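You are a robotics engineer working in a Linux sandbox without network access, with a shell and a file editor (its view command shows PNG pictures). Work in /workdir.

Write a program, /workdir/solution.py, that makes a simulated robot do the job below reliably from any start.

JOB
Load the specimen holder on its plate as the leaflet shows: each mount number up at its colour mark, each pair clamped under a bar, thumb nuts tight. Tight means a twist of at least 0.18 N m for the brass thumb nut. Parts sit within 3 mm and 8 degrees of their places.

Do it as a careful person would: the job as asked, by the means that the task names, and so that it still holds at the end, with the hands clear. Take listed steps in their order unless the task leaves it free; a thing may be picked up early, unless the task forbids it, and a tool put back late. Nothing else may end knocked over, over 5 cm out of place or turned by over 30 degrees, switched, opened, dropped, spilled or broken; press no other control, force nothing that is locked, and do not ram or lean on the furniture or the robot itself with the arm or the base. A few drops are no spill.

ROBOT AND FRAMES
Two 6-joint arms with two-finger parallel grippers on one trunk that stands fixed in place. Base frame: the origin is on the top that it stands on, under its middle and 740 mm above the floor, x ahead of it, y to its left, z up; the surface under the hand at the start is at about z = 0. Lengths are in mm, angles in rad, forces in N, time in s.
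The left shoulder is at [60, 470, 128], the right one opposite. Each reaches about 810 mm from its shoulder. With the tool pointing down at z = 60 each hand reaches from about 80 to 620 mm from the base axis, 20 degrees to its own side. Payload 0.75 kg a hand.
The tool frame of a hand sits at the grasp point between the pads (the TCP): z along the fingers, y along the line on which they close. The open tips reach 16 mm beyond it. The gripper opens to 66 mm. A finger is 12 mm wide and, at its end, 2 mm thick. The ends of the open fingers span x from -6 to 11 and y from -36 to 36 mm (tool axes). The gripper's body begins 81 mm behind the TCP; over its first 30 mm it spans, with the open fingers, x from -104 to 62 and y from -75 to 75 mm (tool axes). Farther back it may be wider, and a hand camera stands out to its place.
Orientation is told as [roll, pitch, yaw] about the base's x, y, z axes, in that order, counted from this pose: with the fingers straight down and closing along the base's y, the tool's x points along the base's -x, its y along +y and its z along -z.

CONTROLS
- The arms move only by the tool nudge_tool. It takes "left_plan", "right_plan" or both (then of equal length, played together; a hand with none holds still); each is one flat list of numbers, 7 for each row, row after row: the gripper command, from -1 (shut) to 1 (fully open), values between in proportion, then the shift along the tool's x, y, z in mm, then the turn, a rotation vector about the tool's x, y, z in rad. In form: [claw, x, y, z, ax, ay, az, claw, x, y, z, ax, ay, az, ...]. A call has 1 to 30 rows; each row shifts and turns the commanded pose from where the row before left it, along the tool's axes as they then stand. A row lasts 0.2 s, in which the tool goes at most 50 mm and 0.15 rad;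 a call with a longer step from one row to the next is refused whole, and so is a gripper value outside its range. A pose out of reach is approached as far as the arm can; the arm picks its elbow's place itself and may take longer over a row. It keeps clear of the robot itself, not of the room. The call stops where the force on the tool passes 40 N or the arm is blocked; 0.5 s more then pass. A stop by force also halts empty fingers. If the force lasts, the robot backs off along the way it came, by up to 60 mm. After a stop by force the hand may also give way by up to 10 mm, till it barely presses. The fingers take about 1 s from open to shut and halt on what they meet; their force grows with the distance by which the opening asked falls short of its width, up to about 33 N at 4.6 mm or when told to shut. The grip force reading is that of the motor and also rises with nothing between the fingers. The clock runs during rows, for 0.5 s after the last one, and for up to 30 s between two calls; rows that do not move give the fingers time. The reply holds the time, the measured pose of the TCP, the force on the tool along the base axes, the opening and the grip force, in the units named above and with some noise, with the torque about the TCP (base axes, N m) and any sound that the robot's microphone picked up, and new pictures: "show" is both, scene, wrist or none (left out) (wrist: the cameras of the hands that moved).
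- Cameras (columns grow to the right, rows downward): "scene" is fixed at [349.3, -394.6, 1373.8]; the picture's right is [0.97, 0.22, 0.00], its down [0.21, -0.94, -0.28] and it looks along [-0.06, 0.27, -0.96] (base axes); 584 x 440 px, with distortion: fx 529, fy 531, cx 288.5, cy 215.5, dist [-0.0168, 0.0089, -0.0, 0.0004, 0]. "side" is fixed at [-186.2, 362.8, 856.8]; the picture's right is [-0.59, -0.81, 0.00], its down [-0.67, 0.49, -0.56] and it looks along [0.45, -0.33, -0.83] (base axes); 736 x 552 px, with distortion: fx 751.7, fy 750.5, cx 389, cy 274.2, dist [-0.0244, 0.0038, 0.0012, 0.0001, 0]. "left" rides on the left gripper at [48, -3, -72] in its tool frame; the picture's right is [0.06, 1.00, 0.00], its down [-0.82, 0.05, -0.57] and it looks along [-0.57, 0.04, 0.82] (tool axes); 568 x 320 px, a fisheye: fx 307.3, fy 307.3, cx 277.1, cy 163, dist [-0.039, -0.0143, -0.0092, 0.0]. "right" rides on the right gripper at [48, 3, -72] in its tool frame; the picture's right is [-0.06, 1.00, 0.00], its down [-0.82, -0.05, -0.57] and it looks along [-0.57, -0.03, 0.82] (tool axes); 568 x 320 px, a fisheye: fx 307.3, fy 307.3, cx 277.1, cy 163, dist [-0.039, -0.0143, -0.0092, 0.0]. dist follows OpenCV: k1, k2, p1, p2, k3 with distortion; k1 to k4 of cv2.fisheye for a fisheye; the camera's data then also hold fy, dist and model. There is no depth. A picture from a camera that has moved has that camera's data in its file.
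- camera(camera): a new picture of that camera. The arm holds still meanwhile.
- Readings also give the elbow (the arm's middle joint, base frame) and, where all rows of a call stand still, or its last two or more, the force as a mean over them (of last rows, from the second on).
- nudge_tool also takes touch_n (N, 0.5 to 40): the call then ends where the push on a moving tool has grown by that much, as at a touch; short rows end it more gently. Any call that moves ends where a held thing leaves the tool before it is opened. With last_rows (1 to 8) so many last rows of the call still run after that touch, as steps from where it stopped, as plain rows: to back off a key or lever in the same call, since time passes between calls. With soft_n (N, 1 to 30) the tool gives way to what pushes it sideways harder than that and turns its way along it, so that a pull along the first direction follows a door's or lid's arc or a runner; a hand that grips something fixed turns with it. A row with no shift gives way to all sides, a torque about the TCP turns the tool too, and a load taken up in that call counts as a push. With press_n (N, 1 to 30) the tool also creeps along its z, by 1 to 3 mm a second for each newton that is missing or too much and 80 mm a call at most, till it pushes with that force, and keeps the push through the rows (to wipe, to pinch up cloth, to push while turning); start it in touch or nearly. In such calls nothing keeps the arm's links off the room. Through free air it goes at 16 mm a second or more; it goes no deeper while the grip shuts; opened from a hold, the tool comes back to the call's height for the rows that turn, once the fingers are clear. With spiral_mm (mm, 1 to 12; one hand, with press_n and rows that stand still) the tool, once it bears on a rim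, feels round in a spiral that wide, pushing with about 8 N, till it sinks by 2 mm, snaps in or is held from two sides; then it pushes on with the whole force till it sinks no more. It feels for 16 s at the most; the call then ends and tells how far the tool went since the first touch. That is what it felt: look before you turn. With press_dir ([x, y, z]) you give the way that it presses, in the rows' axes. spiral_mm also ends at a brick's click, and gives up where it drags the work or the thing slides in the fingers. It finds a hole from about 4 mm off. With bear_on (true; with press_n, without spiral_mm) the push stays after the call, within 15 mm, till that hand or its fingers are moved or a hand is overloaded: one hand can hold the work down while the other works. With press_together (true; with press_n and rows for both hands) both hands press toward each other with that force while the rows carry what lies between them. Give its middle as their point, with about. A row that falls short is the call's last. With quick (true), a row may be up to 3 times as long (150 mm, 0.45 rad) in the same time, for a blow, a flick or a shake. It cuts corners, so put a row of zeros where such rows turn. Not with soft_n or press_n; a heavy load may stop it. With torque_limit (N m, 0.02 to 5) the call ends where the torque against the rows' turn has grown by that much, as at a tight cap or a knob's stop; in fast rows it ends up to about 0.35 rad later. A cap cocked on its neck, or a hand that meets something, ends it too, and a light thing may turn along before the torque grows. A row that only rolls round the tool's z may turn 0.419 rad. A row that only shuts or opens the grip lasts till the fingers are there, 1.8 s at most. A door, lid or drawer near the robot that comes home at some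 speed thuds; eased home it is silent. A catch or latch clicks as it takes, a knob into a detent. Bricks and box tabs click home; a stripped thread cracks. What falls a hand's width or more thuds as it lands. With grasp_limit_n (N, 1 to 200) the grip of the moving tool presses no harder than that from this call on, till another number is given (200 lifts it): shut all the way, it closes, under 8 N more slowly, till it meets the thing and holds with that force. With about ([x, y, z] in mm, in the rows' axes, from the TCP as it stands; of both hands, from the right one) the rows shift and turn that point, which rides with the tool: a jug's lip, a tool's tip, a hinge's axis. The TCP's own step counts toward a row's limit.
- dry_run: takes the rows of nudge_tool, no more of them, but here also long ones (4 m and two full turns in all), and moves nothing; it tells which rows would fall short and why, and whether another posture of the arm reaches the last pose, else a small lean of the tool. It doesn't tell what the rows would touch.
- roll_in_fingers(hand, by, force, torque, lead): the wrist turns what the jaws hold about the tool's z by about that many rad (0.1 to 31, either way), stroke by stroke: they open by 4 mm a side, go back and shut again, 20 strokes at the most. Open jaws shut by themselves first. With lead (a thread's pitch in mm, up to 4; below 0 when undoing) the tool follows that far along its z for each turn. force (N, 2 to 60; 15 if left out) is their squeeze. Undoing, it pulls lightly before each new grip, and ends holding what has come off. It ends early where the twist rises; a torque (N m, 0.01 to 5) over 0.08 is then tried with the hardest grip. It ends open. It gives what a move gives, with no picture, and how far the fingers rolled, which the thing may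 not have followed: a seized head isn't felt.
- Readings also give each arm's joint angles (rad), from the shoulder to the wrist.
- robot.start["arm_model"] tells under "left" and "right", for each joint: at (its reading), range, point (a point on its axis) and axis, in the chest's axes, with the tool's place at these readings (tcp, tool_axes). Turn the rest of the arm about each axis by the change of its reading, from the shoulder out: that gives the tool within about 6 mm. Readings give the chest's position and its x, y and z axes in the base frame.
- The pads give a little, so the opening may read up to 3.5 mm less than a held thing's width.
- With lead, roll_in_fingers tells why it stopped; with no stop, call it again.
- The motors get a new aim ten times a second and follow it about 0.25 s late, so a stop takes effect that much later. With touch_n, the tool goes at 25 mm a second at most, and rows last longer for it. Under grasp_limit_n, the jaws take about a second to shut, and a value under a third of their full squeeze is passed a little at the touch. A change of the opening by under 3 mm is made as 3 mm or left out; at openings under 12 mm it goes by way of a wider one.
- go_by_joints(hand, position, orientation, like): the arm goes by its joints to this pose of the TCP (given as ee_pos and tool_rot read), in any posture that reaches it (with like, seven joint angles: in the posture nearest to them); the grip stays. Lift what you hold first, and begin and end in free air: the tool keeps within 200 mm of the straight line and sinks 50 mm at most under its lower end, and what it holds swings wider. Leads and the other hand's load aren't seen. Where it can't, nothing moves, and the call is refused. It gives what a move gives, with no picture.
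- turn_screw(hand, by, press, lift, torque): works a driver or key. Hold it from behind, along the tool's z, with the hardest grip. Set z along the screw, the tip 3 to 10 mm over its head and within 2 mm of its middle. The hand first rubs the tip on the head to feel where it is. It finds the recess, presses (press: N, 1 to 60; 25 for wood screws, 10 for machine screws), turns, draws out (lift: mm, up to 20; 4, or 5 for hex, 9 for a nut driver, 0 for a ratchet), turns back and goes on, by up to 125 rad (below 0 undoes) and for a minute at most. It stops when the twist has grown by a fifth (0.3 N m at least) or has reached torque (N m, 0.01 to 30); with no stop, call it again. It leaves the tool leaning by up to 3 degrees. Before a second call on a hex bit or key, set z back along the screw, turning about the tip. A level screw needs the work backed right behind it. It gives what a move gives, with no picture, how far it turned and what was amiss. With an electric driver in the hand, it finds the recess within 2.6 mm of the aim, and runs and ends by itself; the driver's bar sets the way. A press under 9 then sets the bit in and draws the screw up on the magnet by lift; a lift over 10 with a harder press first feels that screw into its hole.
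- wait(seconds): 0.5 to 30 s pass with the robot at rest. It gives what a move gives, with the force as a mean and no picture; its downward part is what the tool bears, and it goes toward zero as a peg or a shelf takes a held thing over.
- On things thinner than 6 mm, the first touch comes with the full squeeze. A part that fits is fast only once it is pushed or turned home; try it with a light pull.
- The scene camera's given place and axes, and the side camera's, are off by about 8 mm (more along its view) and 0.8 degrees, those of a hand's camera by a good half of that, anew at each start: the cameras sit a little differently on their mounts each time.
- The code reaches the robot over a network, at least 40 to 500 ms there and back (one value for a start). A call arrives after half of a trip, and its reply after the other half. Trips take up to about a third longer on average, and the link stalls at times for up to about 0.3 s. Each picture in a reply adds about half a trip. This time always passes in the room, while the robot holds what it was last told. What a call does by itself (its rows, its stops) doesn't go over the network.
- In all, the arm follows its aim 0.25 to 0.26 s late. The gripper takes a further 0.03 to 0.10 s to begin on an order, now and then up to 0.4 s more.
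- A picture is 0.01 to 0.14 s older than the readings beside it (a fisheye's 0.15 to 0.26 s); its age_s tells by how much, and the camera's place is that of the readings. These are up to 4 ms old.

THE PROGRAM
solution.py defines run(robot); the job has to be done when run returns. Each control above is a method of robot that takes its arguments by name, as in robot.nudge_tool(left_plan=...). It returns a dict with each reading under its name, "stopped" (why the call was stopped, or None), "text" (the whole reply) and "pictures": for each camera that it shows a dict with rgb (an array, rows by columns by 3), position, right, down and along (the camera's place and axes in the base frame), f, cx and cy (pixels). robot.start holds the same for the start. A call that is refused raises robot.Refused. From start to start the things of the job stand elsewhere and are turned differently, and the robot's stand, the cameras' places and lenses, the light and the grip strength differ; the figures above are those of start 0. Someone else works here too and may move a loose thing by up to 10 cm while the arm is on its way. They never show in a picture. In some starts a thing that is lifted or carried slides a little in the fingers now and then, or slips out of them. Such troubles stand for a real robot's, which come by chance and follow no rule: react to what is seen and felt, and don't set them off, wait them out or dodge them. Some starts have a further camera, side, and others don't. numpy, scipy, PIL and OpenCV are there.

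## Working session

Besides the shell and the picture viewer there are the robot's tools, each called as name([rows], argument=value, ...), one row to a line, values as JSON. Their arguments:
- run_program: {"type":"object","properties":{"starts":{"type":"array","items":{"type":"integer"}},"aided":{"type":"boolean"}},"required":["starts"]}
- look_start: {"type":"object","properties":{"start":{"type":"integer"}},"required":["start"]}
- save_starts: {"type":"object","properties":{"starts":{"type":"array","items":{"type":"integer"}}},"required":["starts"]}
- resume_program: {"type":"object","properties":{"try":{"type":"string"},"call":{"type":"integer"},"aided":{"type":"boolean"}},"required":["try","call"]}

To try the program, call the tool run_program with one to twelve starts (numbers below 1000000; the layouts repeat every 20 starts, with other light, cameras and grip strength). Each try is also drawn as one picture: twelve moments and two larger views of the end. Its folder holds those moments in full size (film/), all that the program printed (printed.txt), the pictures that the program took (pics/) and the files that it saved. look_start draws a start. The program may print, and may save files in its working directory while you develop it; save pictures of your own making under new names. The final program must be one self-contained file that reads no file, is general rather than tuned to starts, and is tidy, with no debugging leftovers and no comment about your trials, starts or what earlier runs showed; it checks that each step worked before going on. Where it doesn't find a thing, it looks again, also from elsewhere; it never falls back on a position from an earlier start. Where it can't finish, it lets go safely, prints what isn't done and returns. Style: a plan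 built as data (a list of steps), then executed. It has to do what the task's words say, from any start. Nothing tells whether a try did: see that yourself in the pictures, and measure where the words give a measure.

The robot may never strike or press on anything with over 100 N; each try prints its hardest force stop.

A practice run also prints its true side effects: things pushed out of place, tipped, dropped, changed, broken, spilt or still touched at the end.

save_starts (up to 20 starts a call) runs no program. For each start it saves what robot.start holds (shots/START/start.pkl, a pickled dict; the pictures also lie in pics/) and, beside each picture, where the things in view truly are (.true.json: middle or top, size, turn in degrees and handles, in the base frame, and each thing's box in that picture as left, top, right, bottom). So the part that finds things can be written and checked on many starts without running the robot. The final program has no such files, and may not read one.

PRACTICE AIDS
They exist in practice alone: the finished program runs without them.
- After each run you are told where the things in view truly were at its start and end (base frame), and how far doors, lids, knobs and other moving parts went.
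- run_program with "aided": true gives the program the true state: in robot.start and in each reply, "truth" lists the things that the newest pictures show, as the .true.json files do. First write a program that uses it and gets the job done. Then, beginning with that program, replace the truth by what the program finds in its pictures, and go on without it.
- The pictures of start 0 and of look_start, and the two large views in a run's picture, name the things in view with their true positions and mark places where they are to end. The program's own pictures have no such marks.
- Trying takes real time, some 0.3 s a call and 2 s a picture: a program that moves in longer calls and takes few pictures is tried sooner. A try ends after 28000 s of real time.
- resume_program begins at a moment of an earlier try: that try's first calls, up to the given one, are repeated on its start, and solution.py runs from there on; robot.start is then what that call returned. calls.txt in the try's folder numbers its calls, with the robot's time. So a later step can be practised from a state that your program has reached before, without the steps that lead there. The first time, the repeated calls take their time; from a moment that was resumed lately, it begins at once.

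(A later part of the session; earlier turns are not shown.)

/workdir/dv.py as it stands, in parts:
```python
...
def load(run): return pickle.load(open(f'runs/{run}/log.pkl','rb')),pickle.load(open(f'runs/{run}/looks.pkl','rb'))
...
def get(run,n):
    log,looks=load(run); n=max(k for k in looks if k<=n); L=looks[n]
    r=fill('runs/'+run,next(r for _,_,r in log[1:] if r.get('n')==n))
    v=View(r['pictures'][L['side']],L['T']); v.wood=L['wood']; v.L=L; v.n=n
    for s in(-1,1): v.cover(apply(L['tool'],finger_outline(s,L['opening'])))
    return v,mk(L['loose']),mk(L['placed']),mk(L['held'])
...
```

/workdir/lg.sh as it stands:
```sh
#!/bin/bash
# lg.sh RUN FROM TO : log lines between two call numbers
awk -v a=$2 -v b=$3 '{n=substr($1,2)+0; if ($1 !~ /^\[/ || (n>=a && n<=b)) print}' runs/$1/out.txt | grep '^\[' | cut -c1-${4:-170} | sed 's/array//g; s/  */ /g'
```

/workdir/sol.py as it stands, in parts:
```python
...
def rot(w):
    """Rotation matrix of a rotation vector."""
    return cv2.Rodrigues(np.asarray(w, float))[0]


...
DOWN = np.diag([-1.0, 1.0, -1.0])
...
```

run_program(starts=[3,11,12,13,14,15,16,17,18,19], aided=true)

```text
start 3: the program ran to its end; ended at 1129 s after 658 calls; force stops 0; side effects: none; picture: runs/022_start3/film.png
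truly, at the start (base frame, mm): six-place holder disc middle [320.0, 160.0, 41.0], turned -90.0 degrees; red bolt section mount middle [264.0, -168.0, 23.0], turned -166.0 degrees; red bolt section mount middle [427.0, -307.0, 23.0], turned 118.0 degrees; mount clamp bar middle [265.0, 300.0, 25.0], turned -90.0 degrees; green bolt section mount middle [359.0, -206.0, 23.0], turned 12.0 degrees; green bolt section mount middle [305.0, -309.0, 23.0], turned -115.0 degrees; mount clamp bar middle [320.0, 300.0, 25.0], turned -90.0 degrees; black bolt section mount middle [366.0, -157.0, 23.0], turned -7.0 degrees; black bolt section mount middle [296.0, -226.0, 23.0], turned -77.0 degrees; mount clamp bar middle [375.0, 300.0, 25.0], turned -90.0 degrees; brass thumb nut middle [214.0, -372.0, 20.0], turned -61.0 degrees; brass thumb nut middle [336.0, -393.0, 20.0], turned 100.0 degrees; brass thumb nut middle [409.0, -448.0, 13.0], turned -2.0 degrees; loading plate middle [320.0, -35.0, 26.0], turned -90.0 degrees; specimen holder work board middle [310.0, -35.0, 10.0], turned -90.0 degrees; specimen holder leaflet middle [545.0, -35.0, 133.0], turned -90.0 degrees
truly, at the end (base frame, mm): six-place holder disc middle [321.0, -34.0, 45.0], turned -91.0 degrees; red bolt section mount middle [281.0, -56.0, 38.0], turned -167.0 degrees; red bolt section mount middle [282.0, -11.0, 38.0], turned 146.0 degrees; mount clamp bar middle [282.0, -34.0, 54.0], turned -92.0 degrees; green bolt section mount middle [360.0, -57.0, 38.0], turned 37.0 degrees; green bolt section mount middle [321.0, -79.0, 38.0], turned -146.0 degrees; mount clamp bar middle [340.0, 0.0, 54.0], turned -31.0 degrees; black bolt section mount middle [321.0, 11.0, 38.0], turned -60.0 degrees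; black bolt section mount middle [360.0, -12.0, 38.0], turned -8.0 degrees; mount clamp bar middle [340.0, -68.0, 54.0], turned -150.0 degrees; brass thumb nut middle [282.0, -34.0, 66.0], turned 111.0 degrees; brass thumb nut middle [340.0, -68.0, 66.0], turned -82.0 degrees; brass thumb nut middle [409.0, -448.0, 13.0], turned -2.0 degrees; orange cloth middle [279.0, -532.0, 22.0], its own corners [[346.0, -505.0, 17.0], [326.0, -617.0, 22.0], [333.0, -561.0, 52.0], [242.0, -446.0, 1.0]], 22% lying open; loading plate middle [321.0, -34.0, 26.0], turned -90.0 degrees; specimen holder work board middle [310.0, -35.0, 10.0], turned -90.0 degrees
bar over the green pair: there is no room to put it down
nut onto the stud over the black pair: the left arm does not reach
nut onto the stud over the black pair: the left arm does not reach
nut onto the stud over the black pair: the left arm does not reach
nut onto the stud over the black pair: the left arm does not reach
Not done: nut onto the stud over the black pair
Not done: nut tight over the black pair

start 11: the program ran to its end; ended at 1352 s after 796 calls; force stops 0; side effects: none; picture: runs/022_start11/film.png
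truly, at the start (base frame, mm): six-place holder disc middle [320.0, 160.0, 41.0], turned -90.0 degrees; red bolt section mount middle [251.0, -168.0, 23.0], turned -123.0 degrees; red bolt section mount middle [411.0, -308.0, 23.0], turned -153.0 degrees; mount clamp bar middle [265.0, 300.0, 25.0], turned -90.0 degrees; green bolt section mount middle [410.0, -252.0, 23.0], turned -29.0 degrees; green bolt section mount middle [270.0, -295.0, 23.0], turned -90.0 degrees; mount clamp bar middle [320.0, 300.0, 25.0], turned -90.0 degrees; black bolt section mount middle [376.0, -172.0, 23.0], turned -150.0 degrees; black bolt section mount middle [270.0, -235.0, 23.0], turned -90.0 degrees; mount clamp bar middle [375.0, 300.0, 25.0], turned -90.0 degrees; brass thumb nut middle [238.0, -386.0, 20.0], turned -134.0 degrees; brass thumb nut middle [320.0, -365.0, 20.0], turned -90.0 degrees; brass thumb nut middle [358.0, -340.0, 20.0], turned -2.0 degrees; loading plate middle [320.0, -35.0, 26.0], turned -90.0 degrees; specimen holder work board middle [310.0, -35.0, 10.0], turned -90.0 degrees; specimen holder leaflet middle [545.0, -35.0, 133.0], turned -90.0 degrees
truly, at the end (base frame, mm): six-place holder disc middle [320.0, -35.0, 45.0], turned -91.0 degrees; red bolt section mount middle [281.0, -12.0, 38.0], turned -119.0 degrees; red bolt section mount middle [280.0, -56.0, 38.0], turned -126.0 degrees; mount clamp bar middle [281.0, -34.0, 54.0], turned -92.0 degrees; green bolt section mount middle [359.0, -58.0, 38.0], turned 0.0 degrees; green bolt section mount middle [319.0, -79.0, 38.0], turned -135.0 degrees; mount clamp bar middle [339.0, -68.0, 54.0], turned -151.0 degrees; black bolt section mount middle [321.0, 10.0, 38.0], turned 158.0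 degrees; black bolt section mount middle [359.0, -13.0, 38.0], turned -15.0 degrees; mount clamp bar middle [340.0, -2.0, 54.0], turned -31.0 degrees; brass thumb nut middle [340.0, -1.0, 66.0], turned -68.0 degrees; brass thumb nut middle [339.0, -69.0, 66.0], turned 81.0 degrees; brass thumb nut middle [281.0, -34.0, 66.0], turned 174.0 degrees; orange cloth middle [279.0, -532.0, 22.0], its own corners [[346.0, -505.0, 17.0], [326.0, -617.0, 22.0], [333.0, -561.0, 52.0], [242.0, -446.0, 1.0]], 22% lying open; loading plate middle [320.0, -35.0, 26.0], turned -90.0 degrees; specimen holder work board middle [310.0, -35.0, 10.0], turned -90.0 degrees

start 12: the program ran to its end; ended at 956 s after 373 calls; force stops 0; side effects: none; picture: runs/022_start12/film.png
truly, at the start (base frame, mm): six-place holder disc middle [320.0, 160.0, 41.0], turned -90.0 degrees; red bolt section mount middle [270.0, -175.0, 23.0], turned -90.0 degrees; red bolt section mount middle [360.0, -295.0, 23.0], turned -90.0 degrees; mount clamp bar middle [265.0, 300.0, 25.0], turned -90.0 degrees; green bolt section mount middle [366.0, -248.0, 23.0], turned 156.0 degrees; green bolt section mount middle [262.0, -312.0, 23.0], turned -157.0 degrees; mount clamp bar middle [320.0, 300.0, 25.0], turned -90.0 degrees; black bolt section mount middle [398.0, -186.0, 23.0], turned 22.0 degrees; black bolt section mount middle [251.0, -228.0, 23.0], turned 129.0 degrees; mount clamp bar middle [375.0, 300.0, 25.0], turned -90.0 degrees; brass thumb nut middle [236.0, -379.0, 20.0], turned -60.0 degrees; brass thumb nut middle [344.0, -400.0, 20.0], turned -114.0 degrees; brass thumb nut middle [417.0, -399.0, 20.0], turned 34.0 degrees; loading plate middle [320.0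, -35.0, 26.0], turned -90.0 degrees; specimen holder work board middle [310.0, -35.0, 10.0], turned -90.0 degrees; specimen holder leaflet middle [545.0, -35.0, 133.0], turned -90.0 degrees
truly, at the end (base frame, mm): six-place holder disc middle [321.0, 8.0, 57.0], turned -92.0 degrees; red bolt section mount middle [270.0, -175.0, 23.0], turned -90.0 degrees; red bolt section mount middle [360.0, -295.0, 23.0], turned -90.0 degrees; mount clamp bar middle [265.0, 300.0, 25.0], turned -90.0 degrees; green bolt section mount middle [366.0, -248.0, 23.0], turned 156.0 degrees; green bolt section mount middle [262.0, -312.0, 23.0], turned -157.0 degrees; mount clamp bar middle [320.0, 300.0, 25.0], turned -90.0 degrees; black bolt section mount middle [398.0, -186.0, 23.0], turned 22.0 degrees; black bolt section mount middle [251.0, -228.0, 23.0], turned 129.0 degrees; mount clamp bar middle [375.0, 300.0, 25.0], turned -90.0 degrees; brass thumb nut middle [236.0, -379.0, 20.0], turned -60.0 degrees; brass thumb nut middle [344.0, -400.0, 20.0], turned -114.0 degrees; brass thumb nut middle [417.0, -399.0, 20.0], turned 34.0 degrees; orange cloth middle [279.0, -532.0, 22.0], its own corners [[346.0, -505.0, 17.0], [326.0, -617.0, 22.0], [333.0, -561.0, 52.0], [242.0, -446.0, 1.0]], 22% lying open; loading plate middle [320.0, -35.0, 26.0], turned -90.0 degrees; specimen holder work board middle [310.0, -35.0, 10.0], turned -90.0 degrees
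  [45] nudge_tool stopped: stopped in row 14 (left hand): the held thing left the tool; the commanded pose is now the measured one []
disc onto the pins: the left arm was stopped (stopped in row 14 (left hand): the held thing left the tool; the commanded pose is now the measured one)
disc onto the pins: the right arm does not reach
disc onto the pins: the left arm does not reach
disc onto the pins: the left arm does not reach
Not done: disc onto the pins
Not done: red mount 1 into its pocket
Not done: red mount 2 into its pocket
Not done: green mount 1 into its pocket
Not done: green mount 2 into its pocket
Not done: black mount 1 into its pocket
Not done: black mount 2 into its pocket
Not done: bar over the red pair
Not done: bar over the green pair
Not done: bar over the black pair
Not done: nut onto the stud over the red pair
Not done: nut tight over the red pair
Not done: nut onto the stud over the green pair
Not done: nut tight over the green pair
Not done: nut onto the stud over the black pair
Not done: nut tight over the black pair

start 13: the program ran to its end; ended at 870 s after 612 calls; force stops 0; side effects: none; picture: runs/022_start13/film.png
truly, at the start (base frame, mm): six-place holder disc middle [320.0, 210.0, 41.0], turned -90.0 degrees; red bolt section mount middle [302.0, -119.0, 23.0], turned 81.0 degrees; red bolt section mount middle [378.0, -258.0, 23.0], turned -139.0 degrees; mount clamp bar middle [265.0, 350.0, 25.0], turned -90.0 degrees; green bolt section mount middle [360.0, -185.0, 23.0], turned -90.0 degrees; green bolt section mount middle [270.0, -245.0, 23.0], turned -90.0 degrees; mount clamp bar middle [320.0, 350.0, 25.0], turned -90.0 degrees; black bolt section mount middle [360.0, -125.0, 23.0], turned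 -90.0 degrees; black bolt section mount middle [270.0, -185.0, 23.0], turned -90.0 degrees; mount clamp bar middle [375.0, 350.0, 25.0], turned -90.0 degrees; brass thumb nut middle [224.0, -300.0, 20.0], turned -180.0 degrees; brass thumb nut middle [345.0, -366.0, 20.0], turned -22.0 degrees; brass thumb nut middle [421.0, -320.0, 20.0], turned 139.0 degrees; orange cloth middle [279.0, -482.0, 22.0], its own corners [[346.0, -455.0, 17.0], [326.0, -567.0, 22.0], [333.0, -511.0, 52.0], [242.0, -396.0, 1.0]], 22% lying open
truly, at the end (base frame, mm): six-place holder disc middle [319.0, 15.0, 45.0], turned -91.0 degrees; red bolt section mount middle [280.0, -7.0, 38.0], turned 78.0 degrees; red bolt section mount middle [280.0, 38.0, 38.0], turned -110.0 degrees; mount clamp bar middle [280.0, 15.0, 54.0], turned -91.0 degrees; green bolt section mount middle [358.0, -8.0, 38.0], turned -104.0 degrees; green bolt section mount middle [319.0, -30.0, 38.0], turned -135.0 degrees; mount clamp bar middle [339.0, -19.0, 54.0], turned 30.0 degrees; black bolt section mount middle [359.0, 37.0, 38.0], turned -30.0 degrees; black bolt section mount middle [320.0, 60.0, 38.0], turned -123.0 degrees; mount clamp bar middle [339.0, 48.0, 54.0], turned -30.0 degrees; brass thumb nut middle [338.0, -19.0, 66.0], turned -51.0 degrees; brass thumb nut middle [209.0, -66.0, 20.0], turned -12.0 degrees; brass thumb nut middle [280.0, 15.0, 66.0], turned -152.0 degrees; orange cloth middle [279.0, -482.0, 22.0], its own corners [[346.0, -455.0, 17.0], [326.0, -567.0, 22.0], [333.0, -511.0, 52.0], [242.0, -396.0, 1.0]], 22% lying open; specimen holder work board middle [310.0, 15.0, 10.0], turned -90.0 degrees; loading plate middle [320.0, 14.0, 26.0], turned -90.0 degrees
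nut onto the stud over the black pair: the left arm does not reach
nut onto the stud over the black pair: the left arm does not reach
nut onto the stud over the black pair: the left arm does not reach
nut onto the stud over the black pair: the left arm does not reach
Not done: nut onto the stud over the black pair
Not done: nut tight over the black pair

start 14: the program ran to its end; ended at 1349 s after 766 calls; force stops 0; side effects: carrier knob2 on the floor; picture: runs/022_start14/film.png
truly, at the start (base frame, mm): six-place holder disc middle [320.0, 160.0, 41.0], turned -90.0 degrees; red bolt section mount middle [270.0, -175.0, 23.0], turned -90.0 degrees; red bolt section mount middle [455.0, -301.0, 11.0], turned 29.0 degrees; mount clamp bar middle [265.0, 300.0, 25.0], turned -90.0 degrees; green bolt section mount middle [390.0, -226.0, 23.0], turned 6.0 degrees; green bolt section mount middle [298.0, -295.0, 23.0], turned 176.0 degrees; mount clamp bar middle [320.0, 300.0, 25.0], turned -90.0 degrees; black bolt section mount middle [360.0, -175.0, 23.0], turned -90.0 degrees; black bolt section mount middle [288.0, -235.0, 23.0], turned 151.0 degrees; mount clamp bar middle [375.0, 300.0, 25.0], turned -90.0 degrees; brass thumb nut middle [293.0, -406.0, 20.0], turned 0.0 degrees; brass thumb nut middle [320.0, -365.0, 20.0], turned -90.0 degrees; brass thumb nut middle [451.0, -425.0, 10.0], turned 93.0 degrees; orange cloth middle [279.0, -532.0, 22.0], its own corners [[346.0, -505.0, 17.0], [326.0, -617.0, 22.0], [333.0, -561.0, 52.0], [242.0, -446.0, 1.0]], 22% lying open; loading plate middle [320.0, -35.0, 26.0], turned -90.0 degrees; specimen holder work board middle [310.0, -35.0, 10.0], turned -90.0 degrees
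truly, at the end (base frame, mm): six-place holder disc middle [319.0, -36.0, 45.0], turned -91.0 degrees; red bolt section mount middle [280.0, -12.0, 38.0], turned -87.0 degrees; red bolt section mount middle [279.0, -58.0, 38.0], turned -98.0 degrees; mount clamp bar middle [280.0, -35.0, 54.0], turned -91.0 degrees; green bolt section mount middle [319.0, -81.0, 38.0], turned -36.0 degrees; green bolt section mount middle [358.0, -58.0, 38.0], turned -169.0 degrees; mount clamp bar middle [338.0, -69.0, 54.0], turned -150.0 degrees; black bolt section mount middle [358.0, -13.0, 38.0], turned -14.0 degrees; black bolt section mount middle [319.0, 10.0, 38.0], turned 101.0 degrees; mount clamp bar middle [339.0, -2.0, 54.0], turned -30.0 degrees; brass thumb nut middle [338.0, -70.0, 66.0], turned 175.0 degrees; brass thumb nut middle [280.0, -35.0, 66.0], turned 77.0 degrees; brass thumb nut middle [750.0, -344.0, -732.0], turned 95.0 degrees; orange cloth middle [286.0, -532.0, 18.0], its own corners [[354.0, -507.0, 14.0], [332.0, -619.0, 21.0], [344.0, -565.0, 33.0], [241.0, -446.0, 1.0]], 23% lying open; loading plate middle [319.0, -36.0, 26.0], turned -90.0 degrees; specimen holder work board middle [310.0, -35.0, 10.0], turned -90.0 degrees
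  [598] nudge_tool stopped: stopped in row 9 (right hand): the held thing left the tool; the commanded pose is now the measured one []
nut onto the stud over the black pair: the right arm was stopped (stopped in row 9 (right hand): the held thing left the tool; the commanded pose is now the measured one)
  [608] nudge_tool stopped: stopped in row 8 (right hand): the held thing left the tool; the commanded pose is now the measured one []
nut onto the stud over the black pair: the right arm was stopped (stopped in row 8 (right hand): the held thing left the tool; the commanded pose is now the measured one)
nut onto the stud over the black pair: the right arm does not reach
nut onto the stud over the black pair: no hand can move it
Not done: nut onto the stud over the black pair
Not done: nut tight over the black pair

start 15: the program ran to its end; ended at 424 s after 210 calls; force stops 0; side effects: none; picture: runs/022_start15/film.png
truly, at the start (base frame, mm): six-place holder disc middle [320.0, 160.0, 41.0], turned -90.0 degrees; red bolt section mount middle [274.0, -155.0, 23.0], turned -137.0 degrees; red bolt section mount middle [452.0, -320.0, 17.0], turned -116.0 degrees; mount clamp bar middle [265.0, 300.0, 25.0], turned -90.0 degrees; green bolt section mount middle [360.0, -235.0, 23.0], turned -90.0 degrees; green bolt section mount middle [301.0, -290.0, 23.0], turned -141.0 degrees; mount clamp bar middle [320.0, 300.0, 25.0], turned -90.0 degrees; black bolt section mount middle [364.0, -186.0, 23.0], turned -94.0 degrees; black bolt section mount middle [296.0, -229.0, 23.0], turned 134.0 degrees; mount clamp bar middle [375.0, 300.0, 25.0], turned -90.0 degrees; brass thumb nut middle [271.0, -383.0, 20.0], turned 97.0 degrees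; brass thumb nut middle [320.0, -365.0, 20.0], turned -90.0 degrees; brass thumb nut middle [451.0, -434.0, 10.0], turned -88.0 degrees; loading plate middle [320.0, -35.0, 26.0], turned -90.0 degrees; specimen holder work board middle [310.0, -35.0, 10.0], turned -90.0 degrees; specimen holder leaflet middle [545.0, -35.0, 133.0], turned -90.0 degrees
truly, at the end (base frame, mm): six-place holder disc middle [320.0, -35.0, 45.0], turned -90.0 degrees; red bolt section mount middle [282.0, -12.0, 38.0], turned -137.0 degrees; red bolt section mount middle [282.0, -58.0, 38.0], turned 76.0 degrees; mount clamp bar middle [265.0, 300.0, 25.0], turned -90.0 degrees; green bolt section mount middle [320.0, -80.0, 38.0], turned -137.0 degrees; green bolt section mount middle [359.0, -57.0, 38.0], turned -125.0 degrees; mount clamp bar middle [282.0, -34.0, 54.0], turned -90.0 degrees; black bolt section mount middle [360.0, -12.0, 38.0], turned -16.0 degrees; black bolt section mount middle [321.0, 11.0, 38.0], turned 94.0 degrees; mount clamp bar middle [210.0, -156.0, 17.0], turned 90.0 degrees; brass thumb nut middle [271.0, -383.0, 20.0], turned 97.0 degrees; brass thumb nut middle [320.0, -365.0, 20.0], turned -90.0 degrees; brass thumb nut middle [451.0, -434.0, 10.0], turned -87.0 degrees; loading plate middle [320.0, -35.0, 26.0], turned -90.0 degrees; specimen holder work board middle [310.0, -35.0, 10.0], turned -90.0 degrees; specimen holder leaflet middle [545.0, -35.0, 133.0], turned -90.0 degrees
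bar over the green pair: the left arm does not reach
bar over the green pair: the left arm does not reach
bar over the green pair: the left arm does not reach
bar over the green pair: the left arm does not reach
Not done: bar over the green pair
Not done: bar over the black pair
Not done: nut onto the stud over the red pair
Not done: nut tight over the red pair
Not done: nut onto the stud over the green pair
Not done: nut tight over the green pair
Not done: nut onto the stud over the black pair
Not done: nut tight over the black pair

start 16: the program ran to its end; ended at 206 s after 84 calls; force stops 0; side effects: none; picture: runs/022_start16/film.png
truly, at the start (base frame, mm): six-place holder disc middle [320.0, 260.0, 41.0], turned -90.0 degrees; red bolt section mount middle [250.0, -75.0, 23.0], turned 22.0 degrees; red bolt section mount middle [453.0, -228.0, 17.0], turned 38.0 degrees; mount clamp bar middle [265.0, 400.0, 25.0], turned -90.0 degrees; green bolt section mount middle [362.0, -156.0, 23.0], turned -21.0 degrees; green bolt section mount middle [300.0, -217.0, 23.0], turned 163.0 degrees; mount clamp bar middle [320.0, 400.0, 25.0], turned -90.0 degrees; black bolt section mount middle [360.0, -75.0, 23.0], turned -90.0 degrees; black bolt section mount middle [270.0, -135.0, 23.0], turned -90.0 degrees; mount clamp bar middle [375.0, 400.0, 25.0], turned -90.0 degrees; brass thumb nut middle [242.0, -268.0, 20.0], turned -78.0 degrees; brass thumb nut middle [329.0, -314.0, 20.0], turned 37.0 degrees; brass thumb nut middle [442.0, -350.0, 13.0], turned -167.0 degrees; orange cloth middle [279.0, -432.0, 22.0], its own corners [[346.0, -405.0, 17.0], [326.0, -517.0, 22.0], [333.0, -461.0, 52.0], [242.0, -346.0, 1.0]],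 22% lying open; loading plate middle [320.0, 65.0, 26.0], turned -90.0 degrees; specimen holder work board middle [310.0, 65.0, 10.0], turned -90.0 degrees
truly, at the end (base frame, mm): six-place holder disc middle [320.0, 65.0, 45.0], turned -90.0 degrees; red bolt section mount middle [281.0, 87.0, 38.0], turned 35.0 degrees; red bolt section mount middle [453.0, -228.0, 17.0], turned 38.0 degrees; mount clamp bar middle [265.0, 400.0, 25.0], turned -90.0 degrees; green bolt section mount middle [362.0, -156.0, 23.0], turned -21.0 degrees; green bolt section mount middle [300.0, -217.0, 23.0], turned 163.0 degrees; mount clamp bar middle [320.0, 400.0, 25.0], turned -90.0 degrees; black bolt section mount middle [360.0, -75.0, 23.0], turned -90.0 degrees; black bolt section mount middle [270.0, -135.0, 23.0], turned -90.0 degrees; mount clamp bar middle [375.0, 400.0, 25.0], turned -90.0 degrees; brass thumb nut middle [242.0, -268.0, 20.0], turned -78.0 degrees; brass thumb nut middle [329.0, -314.0, 20.0], turned 37.0 degrees; brass thumb nut middle [442.0, -350.0, 13.0], turned -167.0 degrees; orange cloth middle [279.0, -432.0, 22.0], its own corners [[346.0, -405.0, 17.0], [326.0, -517.0, 22.0], [333.0, -461.0, 52.0], [242.0, -346.0, 1.0]], 22% lying open; specimen holder work board middle [310.0, 65.0, 10.0], turned -90.0 degrees; loading plate middle [320.0, 65.0, 26.0], turned -90.0 degrees
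red mount 2 into its pocket: the right arm does not reach
red mount 2 into its pocket: the right arm does not reach
red mount 2 into its pocket: the right arm does not reach
red mount 2 into its pocket: the right arm does not reach
Not done: red mount 2 into its pocket
Not done: green mount 1 into its pocket
Not done: green mount 2 into its pocket
Not done: black mount 1 into its pocket
Not done: black mount 2 into its pocket
Not done: bar over the red pair
Not done: bar over the green pair
Not done: bar over the black pair
Not done: nut onto the stud over the red pair
Not done: nut tight over the red pair
Not done: nut onto the stud over the green pair
Not done: nut tight over the green pair
Not done: nut onto the stud over the black pair
Not done: nut tight over the black pair

start 17: the program ran to its end; ended at 952 s after 614 calls; force stops 0; side effects: none; picture: runs/022_start17/film.png
truly, at the start (base frame, mm): six-place holder disc middle [320.0, 160.0, 41.0], turned -90.0 degrees; red bolt section mount middle [270.0, -175.0, 23.0], turned -90.0 degrees; red bolt section mount middle [433.0, -297.0, 23.0], turned -76.0 degrees; mount clamp bar middle [265.0, 300.0, 25.0], turned -90.0 degrees; green bolt section mount middle [405.0, -236.0, 23.0], turned 118.0 degrees; green bolt section mount middle [246.0, -302.0, 23.0], turned -40.0 degrees; mount clamp bar middle [320.0, 300.0, 25.0], turned -90.0 degrees; black bolt section mount middle [391.0, -160.0, 23.0], turned -156.0 degrees; black bolt section mount middle [270.0, -235.0, 23.0], turned -90.0 degrees; mount clamp bar middle [375.0, 300.0, 25.0], turned -90.0 degrees; brass thumb nut middle [207.0, -356.0, 20.0], turned 26.0 degrees; brass thumb nut middle [315.0, -375.0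, 20.0], turned 141.0 degrees; brass thumb nut middle [378.0, -325.0, 20.0], turned -107.0 degrees; loading plate middle [320.0, -35.0, 26.0], turned -90.0 degrees; specimen holder work board middle [310.0, -35.0, 10.0], turned -90.0 degrees; specimen holder leaflet middle [545.0, -35.0, 133.0], turned -90.0 degrees
truly, at the end (base frame, mm): six-place holder disc middle [346.0, -22.0, 45.0], turned -87.0 degrees; red bolt section mount middle [309.0, -46.0, 38.0], turned -73.0 degrees; red bolt section mount middle [306.0, -1.0, 38.0], turned -30.0 degrees; mount clamp bar middle [364.0, 13.0, 54.0], turned -27.0 degrees; green bolt section mount middle [386.0, -41.0, 38.0], turned 165.0 degrees; green bolt section mount middle [349.0, -66.0, 38.0], turned -80.0 degrees; mount clamp bar middle [368.0, -54.0, 54.0], turned -147.0 degrees; black bolt section mount middle [344.0, 23.0, 38.0], turned -69.0 degrees; black bolt section mount middle [384.0, 3.0, 38.0], turned -17.0 degrees; mount clamp bar middle [307.0, -24.0, 54.0], turned -87.0 degrees; brass thumb nut middle [308.0, -24.0, 66.0], turned 157.0 degrees; brass thumb nut middle [368.0, -54.0, 66.0], turned -29.0 degrees; brass thumb nut middle [422.0, -309.0, 20.0], turned -104.0 degrees; orange cloth middle [279.0, -532.0, 22.0], its own corners [[346.0, -505.0, 17.0], [326.0, -617.0, 22.0], [333.0, -561.0, 52.0], [242.0, -446.0, 1.0]], 22% lying open; loading plate middle [347.0, -22.0, 26.0], turned -87.0 degrees; specimen holder work board middle [336.0, -23.0, 10.0], turned -87.0 degrees
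bar over the green pair: there is no room to put it down
bar over the green pair: the fingers did not close on it
  [580] nudge_tool stopped: stopped in row 3 (right hand): the arm was blocked (hand on something outside); the commanded pose is now the measured one []
nut tight over the green pair: the right arm was stopped (stopped in row 3 (right hand): the arm was blocked (hand on something outside); the commanded pose is now the measured one)
nut tight over the green pair: the fingers did not close on the nut
nut tight over the green pair: the fingers did not close on the nut
nut tight over the green pair: the fingers did not close on the nut
Not done: nut tight over the green pair
Not done: nut onto the stud over the black pair
Not done: nut tight over the black pair

start 18: the program ran to its end; ended at 1145 s after 758 calls; force stops 0; side effects: none; picture: runs/022_start18/film.png
truly, at the start (base frame, mm): six-place holder disc middle [320.0, 160.0, 41.0], turned -90.0 degrees; red bolt section mount middle [283.0, -157.0, 23.0], turned -124.0 degrees; red bolt section mount middle [411.0, -278.0, 23.0], turned -155.0 degrees; mount clamp bar middle [265.0, 300.0, 25.0], turned -90.0 degrees; green bolt section mount middle [360.0, -235.0, 23.0], turned -90.0 degrees; green bolt section mount middle [265.0, -323.0, 23.0], turned 129.0 degrees; mount clamp bar middle [320.0, 300.0, 25.0], turned -90.0 degrees; black bolt section mount middle [393.0, -186.0, 23.0], turned 13.0 degrees; black bolt section mount middle [270.0, -235.0, 23.0], turned -90.0 degrees; mount clamp bar middle [375.0, 300.0, 25.0], turned -90.0 degrees; brass thumb nut middle [299.0, -409.0, 20.0], turned 17.0 degrees; brass thumb nut middle [326.0, -342.0,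 20.0], turned 169.0 degrees; brass thumb nut middle [425.0, -339.0, 20.0], turned -47.0 degrees; loading plate middle [320.0, -35.0, 26.0], turned -90.0 degrees; specimen holder work board middle [310.0, -35.0, 10.0], turned -90.0 degrees; specimen holder leaflet middle [545.0, -35.0, 133.0], turned -90.0 degrees
truly, at the end (base frame, mm): six-place holder disc middle [319.0, -36.0, 45.0], turned -90.0 degrees; red bolt section mount middle [280.0, -59.0, 38.0], turned -129.0 degrees; red bolt section mount middle [280.0, -14.0, 38.0], turned -130.0 degrees; mount clamp bar middle [280.0, -36.0, 54.0], turned -90.0 degrees; green bolt section mount middle [319.0, -82.0, 38.0], turned -132.0 degrees; green bolt section mount middle [358.0, -59.0, 38.0], turned 159.0 degrees; mount clamp bar middle [338.0, -70.0, 54.0], turned -150.0 degrees; black bolt section mount middle [320.0, 9.0, 38.0], turned -16.0 degrees; black bolt section mount middle [359.0, -14.0, 38.0], turned -24.0 degrees; mount clamp bar middle [339.0, -3.0, 54.0], turned -30.0 degrees; brass thumb nut middle [339.0, -2.0, 66.0], turned 135.0 degrees; brass thumb nut middle [339.0, -70.0, 66.0], turned -34.0 degrees; brass thumb nut middle [280.0, -36.0, 66.0], turned 20.0 degrees; orange cloth middle [279.0, -532.0, 22.0], its own corners [[346.0, -505.0, 17.0], [326.0, -617.0, 22.0], [333.0, -561.0, 52.0], [242.0, -446.0, 1.0]], 22% lying open; loading plate middle [319.0, -36.0, 26.0], turned -90.0 degrees; specimen holder work board middle [310.0, -35.0, 10.0], turned -90.0 degrees

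start 19: the program ran to its end; ended at 903 s after 570 calls; force stops 0; side effects: none; picture: runs/022_start19/film.png
truly, at the start (base frame, mm): six-place holder disc middle [320.0, 160.0, 41.0], turned -90.0 degrees; red bolt section mount middle [270.0, -175.0, 23.0], turned -90.0 degrees; red bolt section mount middle [396.0, -293.0, 23.0], turned 79.0 degrees; mount clamp bar middle [265.0, 300.0, 25.0], turned -90.0 degrees; green bolt section mount middle [360.0, -235.0, 23.0], turned -90.0 degrees; green bolt section mount middle [270.0, -295.0, 23.0], turned -90.0 degrees; mount clamp bar middle [320.0, 300.0, 25.0], turned -90.0 degrees; black bolt section mount middle [405.0, -182.0, 23.0], turned 41.0 degrees; black bolt section mount middle [270.0, -235.0, 23.0], turned -90.0 degrees; mount clamp bar middle [375.0, 300.0, 25.0], turned -90.0 degrees; brass thumb nut middle [207.0, -379.0, 20.0], turned 174.0 degrees; brass thumb nut middle [314.0, -348.0, 20.0], turned -31.0 degrees; brass thumb nut middle [365.0, -415.0, 20.0], turned 139.0 degrees; loading plate middle [320.0, -35.0, 26.0], turned -90.0 degrees; specimen holder work board middle [310.0, -35.0, 10.0], turned -90.0 degrees; specimen holder leaflet middle [545.0, -35.0, 133.0], turned -90.0 degrees
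truly, at the end (base frame, mm): six-place holder disc middle [319.0, -36.0, 45.0], turned -91.0 degrees; red bolt section mount middle [280.0, -58.0, 38.0], turned -91.0 degrees; red bolt section mount middle [280.0, -13.0, 38.0], turned 109.0 degrees; mount clamp bar middle [280.0, -35.0, 54.0], turned -90.0 degrees; green bolt section mount middle [318.0, -81.0, 38.0], turned -128.0 degrees; green bolt section mount middle [357.0, -59.0, 38.0], turned -76.0 degrees; mount clamp bar middle [338.0, -70.0, 54.0], turned -152.0 degrees; black bolt section mount middle [320.0, 9.0, 38.0], turned -13.0 degrees; black bolt section mount middle [359.0, -14.0, 38.0], turned -23.0 degrees; mount clamp bar middle [339.0, -2.0, 54.0], turned -31.0 degrees; brass thumb nut middle [258.0, -402.0, 20.0], turned 176.0 degrees; brass thumb nut middle [280.0, -36.0, 66.0], turned 143.0 degrees; brass thumb nut middle [339.0, -70.0, 66.0], turned -66.0 degrees; orange cloth middle [279.0, -532.0, 22.0], its own corners [[346.0, -505.0, 17.0], [326.0, -617.0, 22.0], [333.0, -561.0, 52.0], [242.0, -446.0, 1.0]], 22% lying open; loading plate middle [319.0, -36.0, 26.0], turned -90.0 degrees; specimen holder work board middle [310.0, -35.0, 10.0], turned -90.0 degrees
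nut onto the stud over the black pair: no hand can move it
nut onto the stud over the black pair: no hand can move it
nut onto the stud over the black pair: no hand can move it
nut onto the stud over the black pair: no hand can move it
Not done: nut onto the stud over the black pair
Not done: nut tight over the black pair
```

```bash
cd /workdir && grep -n "TROUBLE" runs/022_start*/out.txt | cut -c1-220 | sed 's/array//g; s/  */ /g' | awk -F: '!s[$1]++ || c[$1]++<1'; echo; ./lg.sh 022_start17 545 600 200
```

```text
runs/022_start12/out.txt:59:[45 132] TROUBLE the left arm was stopped (stopped in row 14 (left hand): the held thing left the tool; the commanded pose is now the measured one) ('disc', ([ 0.25, 3.43, 45.03]), ('tru
runs/022_start12/out.txt:164:[145 388] TROUBLE the right arm does not reach None
runs/022_start13/out.txt:436:[603 853] TROUBLE the left arm does not reach None
runs/022_start13/out.txt:440:[605 856] TROUBLE the left arm does not reach None
runs/022_start14/out.txt:469:[598 970] TROUBLE the right arm was stopped (stopped in row 9 (right hand): the held thing left the tool; the commanded pose is now the measured one) ('nut', ([ 130.69, -391.04, 91.7 ]
runs/022_start14/out.txt:481:[608 990] TROUBLE the right arm was stopped (stopped in row 8 (right hand): the held thing left the tool; the commanded pose is now the measured one) ('nut', ([ 130.32, -365.46, 66.08]
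runs/022_start15/out.txt:286:[202 408] TROUBLE the left arm does not reach None
runs/022_start15/out.txt:290:[204 413] TROUBLE the left arm does not reach None
runs/022_start16/out.txt:107:[75 189] TROUBLE the right arm does not reach None
runs/022_start16/out.txt:111:[77 192] TROUBLE the right arm does not reach None
runs/022_start17/out.txt:267:[197 374] TROUBLE there is no room to put it down ('bar', ([-108.92, 80.45, 41.18]), ('true', ([-109., 80., 40.]), -90.0, 1))
runs/022_start17/out.txt:278:[209 398] TROUBLE the fingers did not close on it ('bar', ([ -0.57, 343.34, 17.24]), ('true', ([-55., 335., 25.]), -90.0, 0))
runs/022_start19/out.txt:445:[560 830] TROUBLE no hand can move it None
runs/022_start19/out.txt:448:[562 847] TROUBLE no hand can move it None
runs/022_start3/out.txt:298:[202 409] TROUBLE there is no room to put it down ('bar', ([-111.03, 83. , 38.34]), ('true', ([-111., 83., 37.]), -90.0, 1))
runs/022_start3/out.txt:560:[649 1107] TROUBLE the left arm does not reach None

[550 862] stroke [ 0. 0.02 0.02 0.02 0.04 0. 0. -0.04 -0. -0.01 0.02 0.01 0.01 0.01] 0.028 [4.0, 4.3, 0.6] 24.6 31.8
[550 862] 1.6 ('true', ([ 19., -35., 67.]), -129.0, 0)
[555 869] regrip [-0.31 -0.04 0.62]
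[575 885] stroke [-0.02 0. 0.01 -0.01 -0. -0.01 0.03 -0.04 0. 0.07 0.09 0.12 0.15 0.19 0.2 0.28 0.2 0.06 0.03] 0.028 [2.3, 8.2, -0.5] 12.2 7.2
[575 885] 0.8 ('true', ([ 18., -37., 67.]), -32.0, 1)
[580 896] TROUBLE the right arm was stopped (stopped in row 3 (right hand): the arm was blocked (hand on something outside); the commanded pose is now the measured one) None
[582 898] STEP nut tight over the green pair
[582 898] MARK
[583 900] crossed 35 [-2.75 3.97 9.58]
[584 900] look right 20 0.16 [-0.17 -0.04 0.41] [-0.55 0.03 -0.24]
[584 900] host 40 0.23 [-0.89 -0.94 -1.67] [-0.24 -0.04 0.94]
[589 908] regrip [0.24 0.15 0.34]
[590 910] TROUBLE the fingers did not close on the nut None
[592 912] STEP nut tight over the green pair
[592 912] MARK
[593 914] crossed 11 [ 1.72 -0.53 9.29]
[594 914] look right 27 0.21 [ 3.21 -0.6 1.69] [-0.4 -0.5 -0.43]
[594 914] host 38 0.21 [-0.67 -0.31 -1.49] [-0.13 -0.17 0.39]
[599 922] regrip [ 0.24 -0.27 0.93]
[600 923] TROUBLE the fingers did not close on the nut None
```

```bash
cd /workdir && cat > t2.py <<'E'
from dv import *
import sys
def rows(run):
    log=load(run)[0]
    for name,k,r in log[1:]:
        if name=='nudge_tool':
            side='right' if 'right_plan' in k else 'left'; p=np.array(k[side+'_plan']).reshape(-1,7)
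            roll,pitch,yaw=r[side+'_tool_rot']; R=rot(Z*yaw)@rot(Y*pitch)@rot(X*roll)@DOWN
            yield r['n'],side,p,np.array(r[side+'_ee_pos']),R,r
if __name__=='__main__':
  for n,side,p,e,R,r in rows(sys.argv[1]):
    if int(sys.argv[2])<=n<=int(sys.argv[3]):
        T=r.get('truth',[]); d=[t['centre'][:2] for t in T if 'disc' in t['name']]
        print(n,len(p),'g %.2f'%p[0,0],p[:,1:4].sum(0),'%.2f'%p[:,6].sum(),e,r[side+'_joint angles'][6],'F',np.array(r[side+'_ft_force']),r[side+'_torque'][2],r[side+'_finger_gap'],d)
E
python t2.py 022_start17 562 583 | sed 's/  */ /g'
```

```text
562 1 g -1.00 [0. 0. 0.] 0.40 [337.2 -68.4 81.2] -0.389 F [-0.3 -2.4 -0.6] 0.02 24.6 [[319.0, -35.0]]
563 1 g -1.00 [0. 0. 0.] 0.40 [336.9 -68.3 81.2] 0.007 F [-0.6 -2.4 0.8] 0.06 24.6 [[319.0, -35.0]]
564 1 g -1.00 [0. 0. 0.] 0.40 [336.7 -68.1 81.2] 0.408 F [-1.9 -2.4 -0.9] -0.01 24.6 [[319.0, -35.0]]
565 1 g -1.00 [0. 0. 0.] 0.40 [336.3 -67.8 81.2] 0.808 F [-0.7 -2.1 0. ] 0.03 24.6 [[319.0, -35.0]]
566 1 g -1.00 [0. 0. 0.] 0.40 [336.3 -67.6 81.2] 1.203 F [-1.8 -3. 0.4] 0.1 24.6 [[319.0, -35.0]]
567 1 g -1.00 [0. 0. 0.] 0.39 [336.5 -67.3 81.1] 1.592 F [-0.7 -2.4 0.5] 0.12 25.0 [[319.0, -35.0]]
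568 1 g -1.00 [0. 0. 0.] 0.08 [336.5 -67.3 81. ] 1.67 F [-2. -3.2 -0.6] 0.15 25.0 [[319.0, -35.0]]
569 1 g -1.00 [0. 0. 0.] 0.08 [336.4 -67.3 81.1] 1.744 F [-1.6 -2.8 -0.1] 0.18 25.0 [[319.0, -35.0]]
570 1 g -1.00 [0. 0. 0.] 0.07 [336.2 -67.1 81.1] 1.815 F [-0.6 -0.6 0.2] 0.22 25.0 [[319.0, -35.0]]
571 1 g -1.00 [0. 0. 0.] 0.07 [336. -66.8 81.1] 1.887 F [ 1.1 -0.4 0.3] 0.23 25.0 [[319.0, -35.0]]
572 1 g -1.00 [0. 0. 0.] 0.07 [336. -66.6 81.1] 1.946 F [ 1.7 -0.1 0.1] 0.31 25.0 [[319.0, -35.0]]
573 1 g -1.00 [0. 0. 0.] 0.06 [335.8 -66.2 81. ] 2.016 F [ 1.1 0.3 -0.1] 0.23 24.6 [[319.0, -35.0]]
574 1 g -1.00 [0. 0. 0.] 0.07 [335.5 -64.9 81.4] 2.098 F [-0.8 -0.6 -2.6] 0.09 24.6 [[319.0, -35.0]]
575 1 g -1.00 [0. 0. 0.] 0.39 [336.1 -57.3 85. ] 2.498 F [ 2.3 8.2 -0.5] 0.06 12.2 [[318.0, -38.0]]
576 2 g 0.06 [0. 0. 0.] 0.00 [332.8 -55.8 85.6] 2.499 F [1. 1.3 0.2] -0.02 34.9 [[318.0, -39.0]]
577 13 g 0.06 [0. 0. 0.] -5.31 [365.5 -88.1 83.3] -2.777 F [ 3.8 -8.2 0.8] -0.1 33.6 [[346.0, -22.0]]
578 8 g 0.06 [-4.8 2.1 6.9] 0.08 [363.9 -87.8 83.1] -2.712 F [ 3.8 -9.7 4.2] -0.11 33.6 [[346.0, -22.0]]
579 3 g 0.06 [ -8.8 -19.8 5.7] -0.05 [363.9 -87.1 82.9] -2.716 F [ 5.4 -14.3 10.4] -0.14 32.6 [[346.0, -22.0]]
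580 3 g 0.06 [ -9.7 -18.9 2.9] -0.04 [364.1 -88.6 83.7] -2.719 F [-3.7 -3. 1.4] 0.04 34.9 [[346.0, -22.0]]
581 2 g 0.33 [0. 0. 0.] 0.00 [366.4 -92. 83.6] -2.73 F [-2.2 -5. 4.7] 0.1 42.9 [[346.0, -22.0]]
582 5 g 0.33 [ 0. 0. -40.] 0.00 [363.7 -90.6 111. ] -2.721 F [ 0.8 0.6 -2.3] 0.03 43.8 [[346.0, -22.0]]
583 5 g 0.06 [-13.9 -33.8 -5.9] -0.09 [334.2 -63.8 121.3] -2.74 F [2.8 4.6 0.4] -0.01 34.9 [[346.0, -22.0]]
```

```bash
cd /workdir && cat > t3.py <<'E'
from t2 import *
# all strokes that reached a firm twist: twist, walk along the tool's x and y since the twist rose
for run in sys.argv[1:]:
    cur=[]; 
    for n,side,p,e,R,r in list(rows(run))+[(0,'left',np.ones((1,7)),0,0,0)]:
        pure=p[0,0]==-1 and len(p)<=2 and not p[:,1:6].any()
        if pure: cur.append((n,p[:,6].sum(),e,R,r[side+'_torque'][2]-0.03,r[side+'_finger_gap'],r[side+'_grasp_force']))
        else:
            if len(cur)>1 and max(c[4] for c in cur[1:])>0.13:
                i=max(0,next(i for i,c in enumerate(cur) if i and c[4]>0.08)-1); c0=cur[i]
                print(run[4:],cur[0][0],'F%.0f'%c0[6],'T',' '.join('%2.0f'%(100*c[4]) for c in cur[i+1:]),'| x',' '.join('%.1f'%((c[2]-c0[2])@c[3][:,0]) for c in cur[i+1:]),'| y %.1f'%((cur[-1][2]-c0[2])@cur[-1][3][:,1]),'gap',cur[-1][5])
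            cur=[]
E
python t3.py 022_start17 022_start11 022_start18 | head -50
```

```text
start17 378 F32 T 16 18 19 24 17 16 | x 0.0 0.3 0.0 0.4 -0.1 -0.2 | y -0.4 gap 24.6
start17 400 F32 T 28 27 24 23 | x 0.3 0.4 0.3 0.4 | y -0.2 gap 24.6
start17 409 F32 T 14  9 12 23 25 22 19 13 | x -0.2 -0.4 -0.7 -0.8 -0.9 -1.1 -1.2 -1.3 | y -0.3 gap 24.6
start17 423 F32 T 16  9 13 22 29 22 11 12 | x 0.2 0.3 0.4 0.0 0.3 0.6 1.2 1.6 | y 0.6 gap 24.6
start17 556 F32 T  9 12 15 19 20 28 20  6  3 | x 0.0 0.0 0.1 0.4 0.8 1.0 1.5 2.8 10.5 | y 0.2 gap 12.2
start11 376 F32 T 17 10 12 24 27 30 34 25 25 19 | x -0.0 -0.3 -1.2 -1.1 -1.0 -0.9 -0.7 -0.0 0.5 0.5 | y 1.2 gap 24.5
start11 400 F32 T 20 22 13 17 24 27 19 19 16 | x -1.7 -2.3 -2.6 -2.7 -3.0 -3.4 -4.0 -3.9 -4.5 | y -0.8 gap 24.5
start11 413 F31 T 32 22 19 17 | x 0.3 0.5 0.5 0.6 | y -0.1 gap 24.5
start11 423 F32 T 29 25 21 16 | x -1.1 -1.1 -1.2 -1.3 | y 0.0 gap 24.5
start11 552 F31 T 11 22 23 30 31 33 31 20 23 | x -0.1 -0.1 -0.2 -0.4 -0.3 -0.5 -0.2 0.1 0.8 | y 0.1 gap 24.5
start11 576 F32 T 14 16 18 27 23 21 16 | x -0.8 -0.8 -1.1 -1.3 -1.5 -1.7 -2.0 | y -0.3 gap 24.5
start11 588 F32 T 20 18 19 22 23 25 19  8 14 | x -0.4 0.2 -0.1 -0.4 -0.2 -0.4 -0.6 -0.3 -0.4 | y -0.2 gap 24.5
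start11 602 F31 T 30 15 18 20 | x 0.2 1.0 0.6 0.9 | y 0.2 gap 24.5
start11 753 F32 T 12 18 21 24 27 22 16 10 | x 0.2 0.5 0.6 0.7 1.0 1.5 1.7 2.6 | y 0.0 gap 24.5
start11 765 F32 T 20 26 31 31 23 17 | x -1.2 -1.3 -1.4 -1.4 -1.4 -1.5 | y 0.6 gap 24.8
start11 776 F32 T 29 26 19 12 | x 0.0 0.4 1.0 1.5 | y 0.1 gap 24.5
start11 785 F32 T 11 18 27 25 23 18 | x -0.6 -1.1 -1.4 -1.4 -1.8 -2.1 | y -0.1 gap 24.8
start18 370 F33 T 17 18 23 20 26 29 32 35 32 30 28 | x 0.0 0.3 0.7 0.8 0.8 1.3 1.3 1.3 1.4 1.5 2.1 | y 0.6 gap 24.4
start18 386 F33 T 22 17 13 21 | x -0.2 -0.3 -0.6 -1.1 | y -0.7 gap 24.4
start18 395 F33 T 24 22 15 15 | x -0.1 -0.2 -0.2 -0.4 | y -0.5 gap 24.4
start18 405 F33 T 28 21 16 18 | x -0.2 -0.8 -0.7 -0.7 | y -0.2 gap 24.4
start18 527 F33 T 20 22 25 26 32 31 22 20 | x 0.0 0.1 0.4 0.6 0.9 1.0 1.0 0.8 | y -0.5 gap 24.7
start18 550 F33 T 22 14 17 27 31 33 27 21 20 | x -0.1 -0.1 -0.3 -0.4 -0.5 -0.7 -0.7 -0.6 -1.6 | y -0.5 gap 24.7
start18 563 F33 T 24 21 19 19 | x 0.8 1.3 1.1 0.9 | y 0.2 gap 24.4
start18 571 F33 T 29 24 23 13 | x 0.1 0.0 -0.0 -0.1 | y 0.1 gap 24.4
start18 700 F33 T 10 14 22 21 20 21 | x -0.0 -0.1 -0.1 -0.2 -0.3 -0.6 | y 0.6 gap 24.7
start18 723 F33 T 28 28 28 33 21 13 18 | x 0.3 0.7 1.1 1.5 1.1 1.9 1.3 | y 0.9 gap 24.4
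start18 734 F34 T 25 28 32 24 24 18 | x -0.2 -0.5 -0.9 -1.6 -0.9 -1.5 | y -0.2 gap 24.4
start18 745 F33 T 27 24 40 40 43 13 18 26 | x 0.8 1.6 1.9 2.2 2.5 3.2 4.3 4.7 | y 0.9 gap 23.4
```

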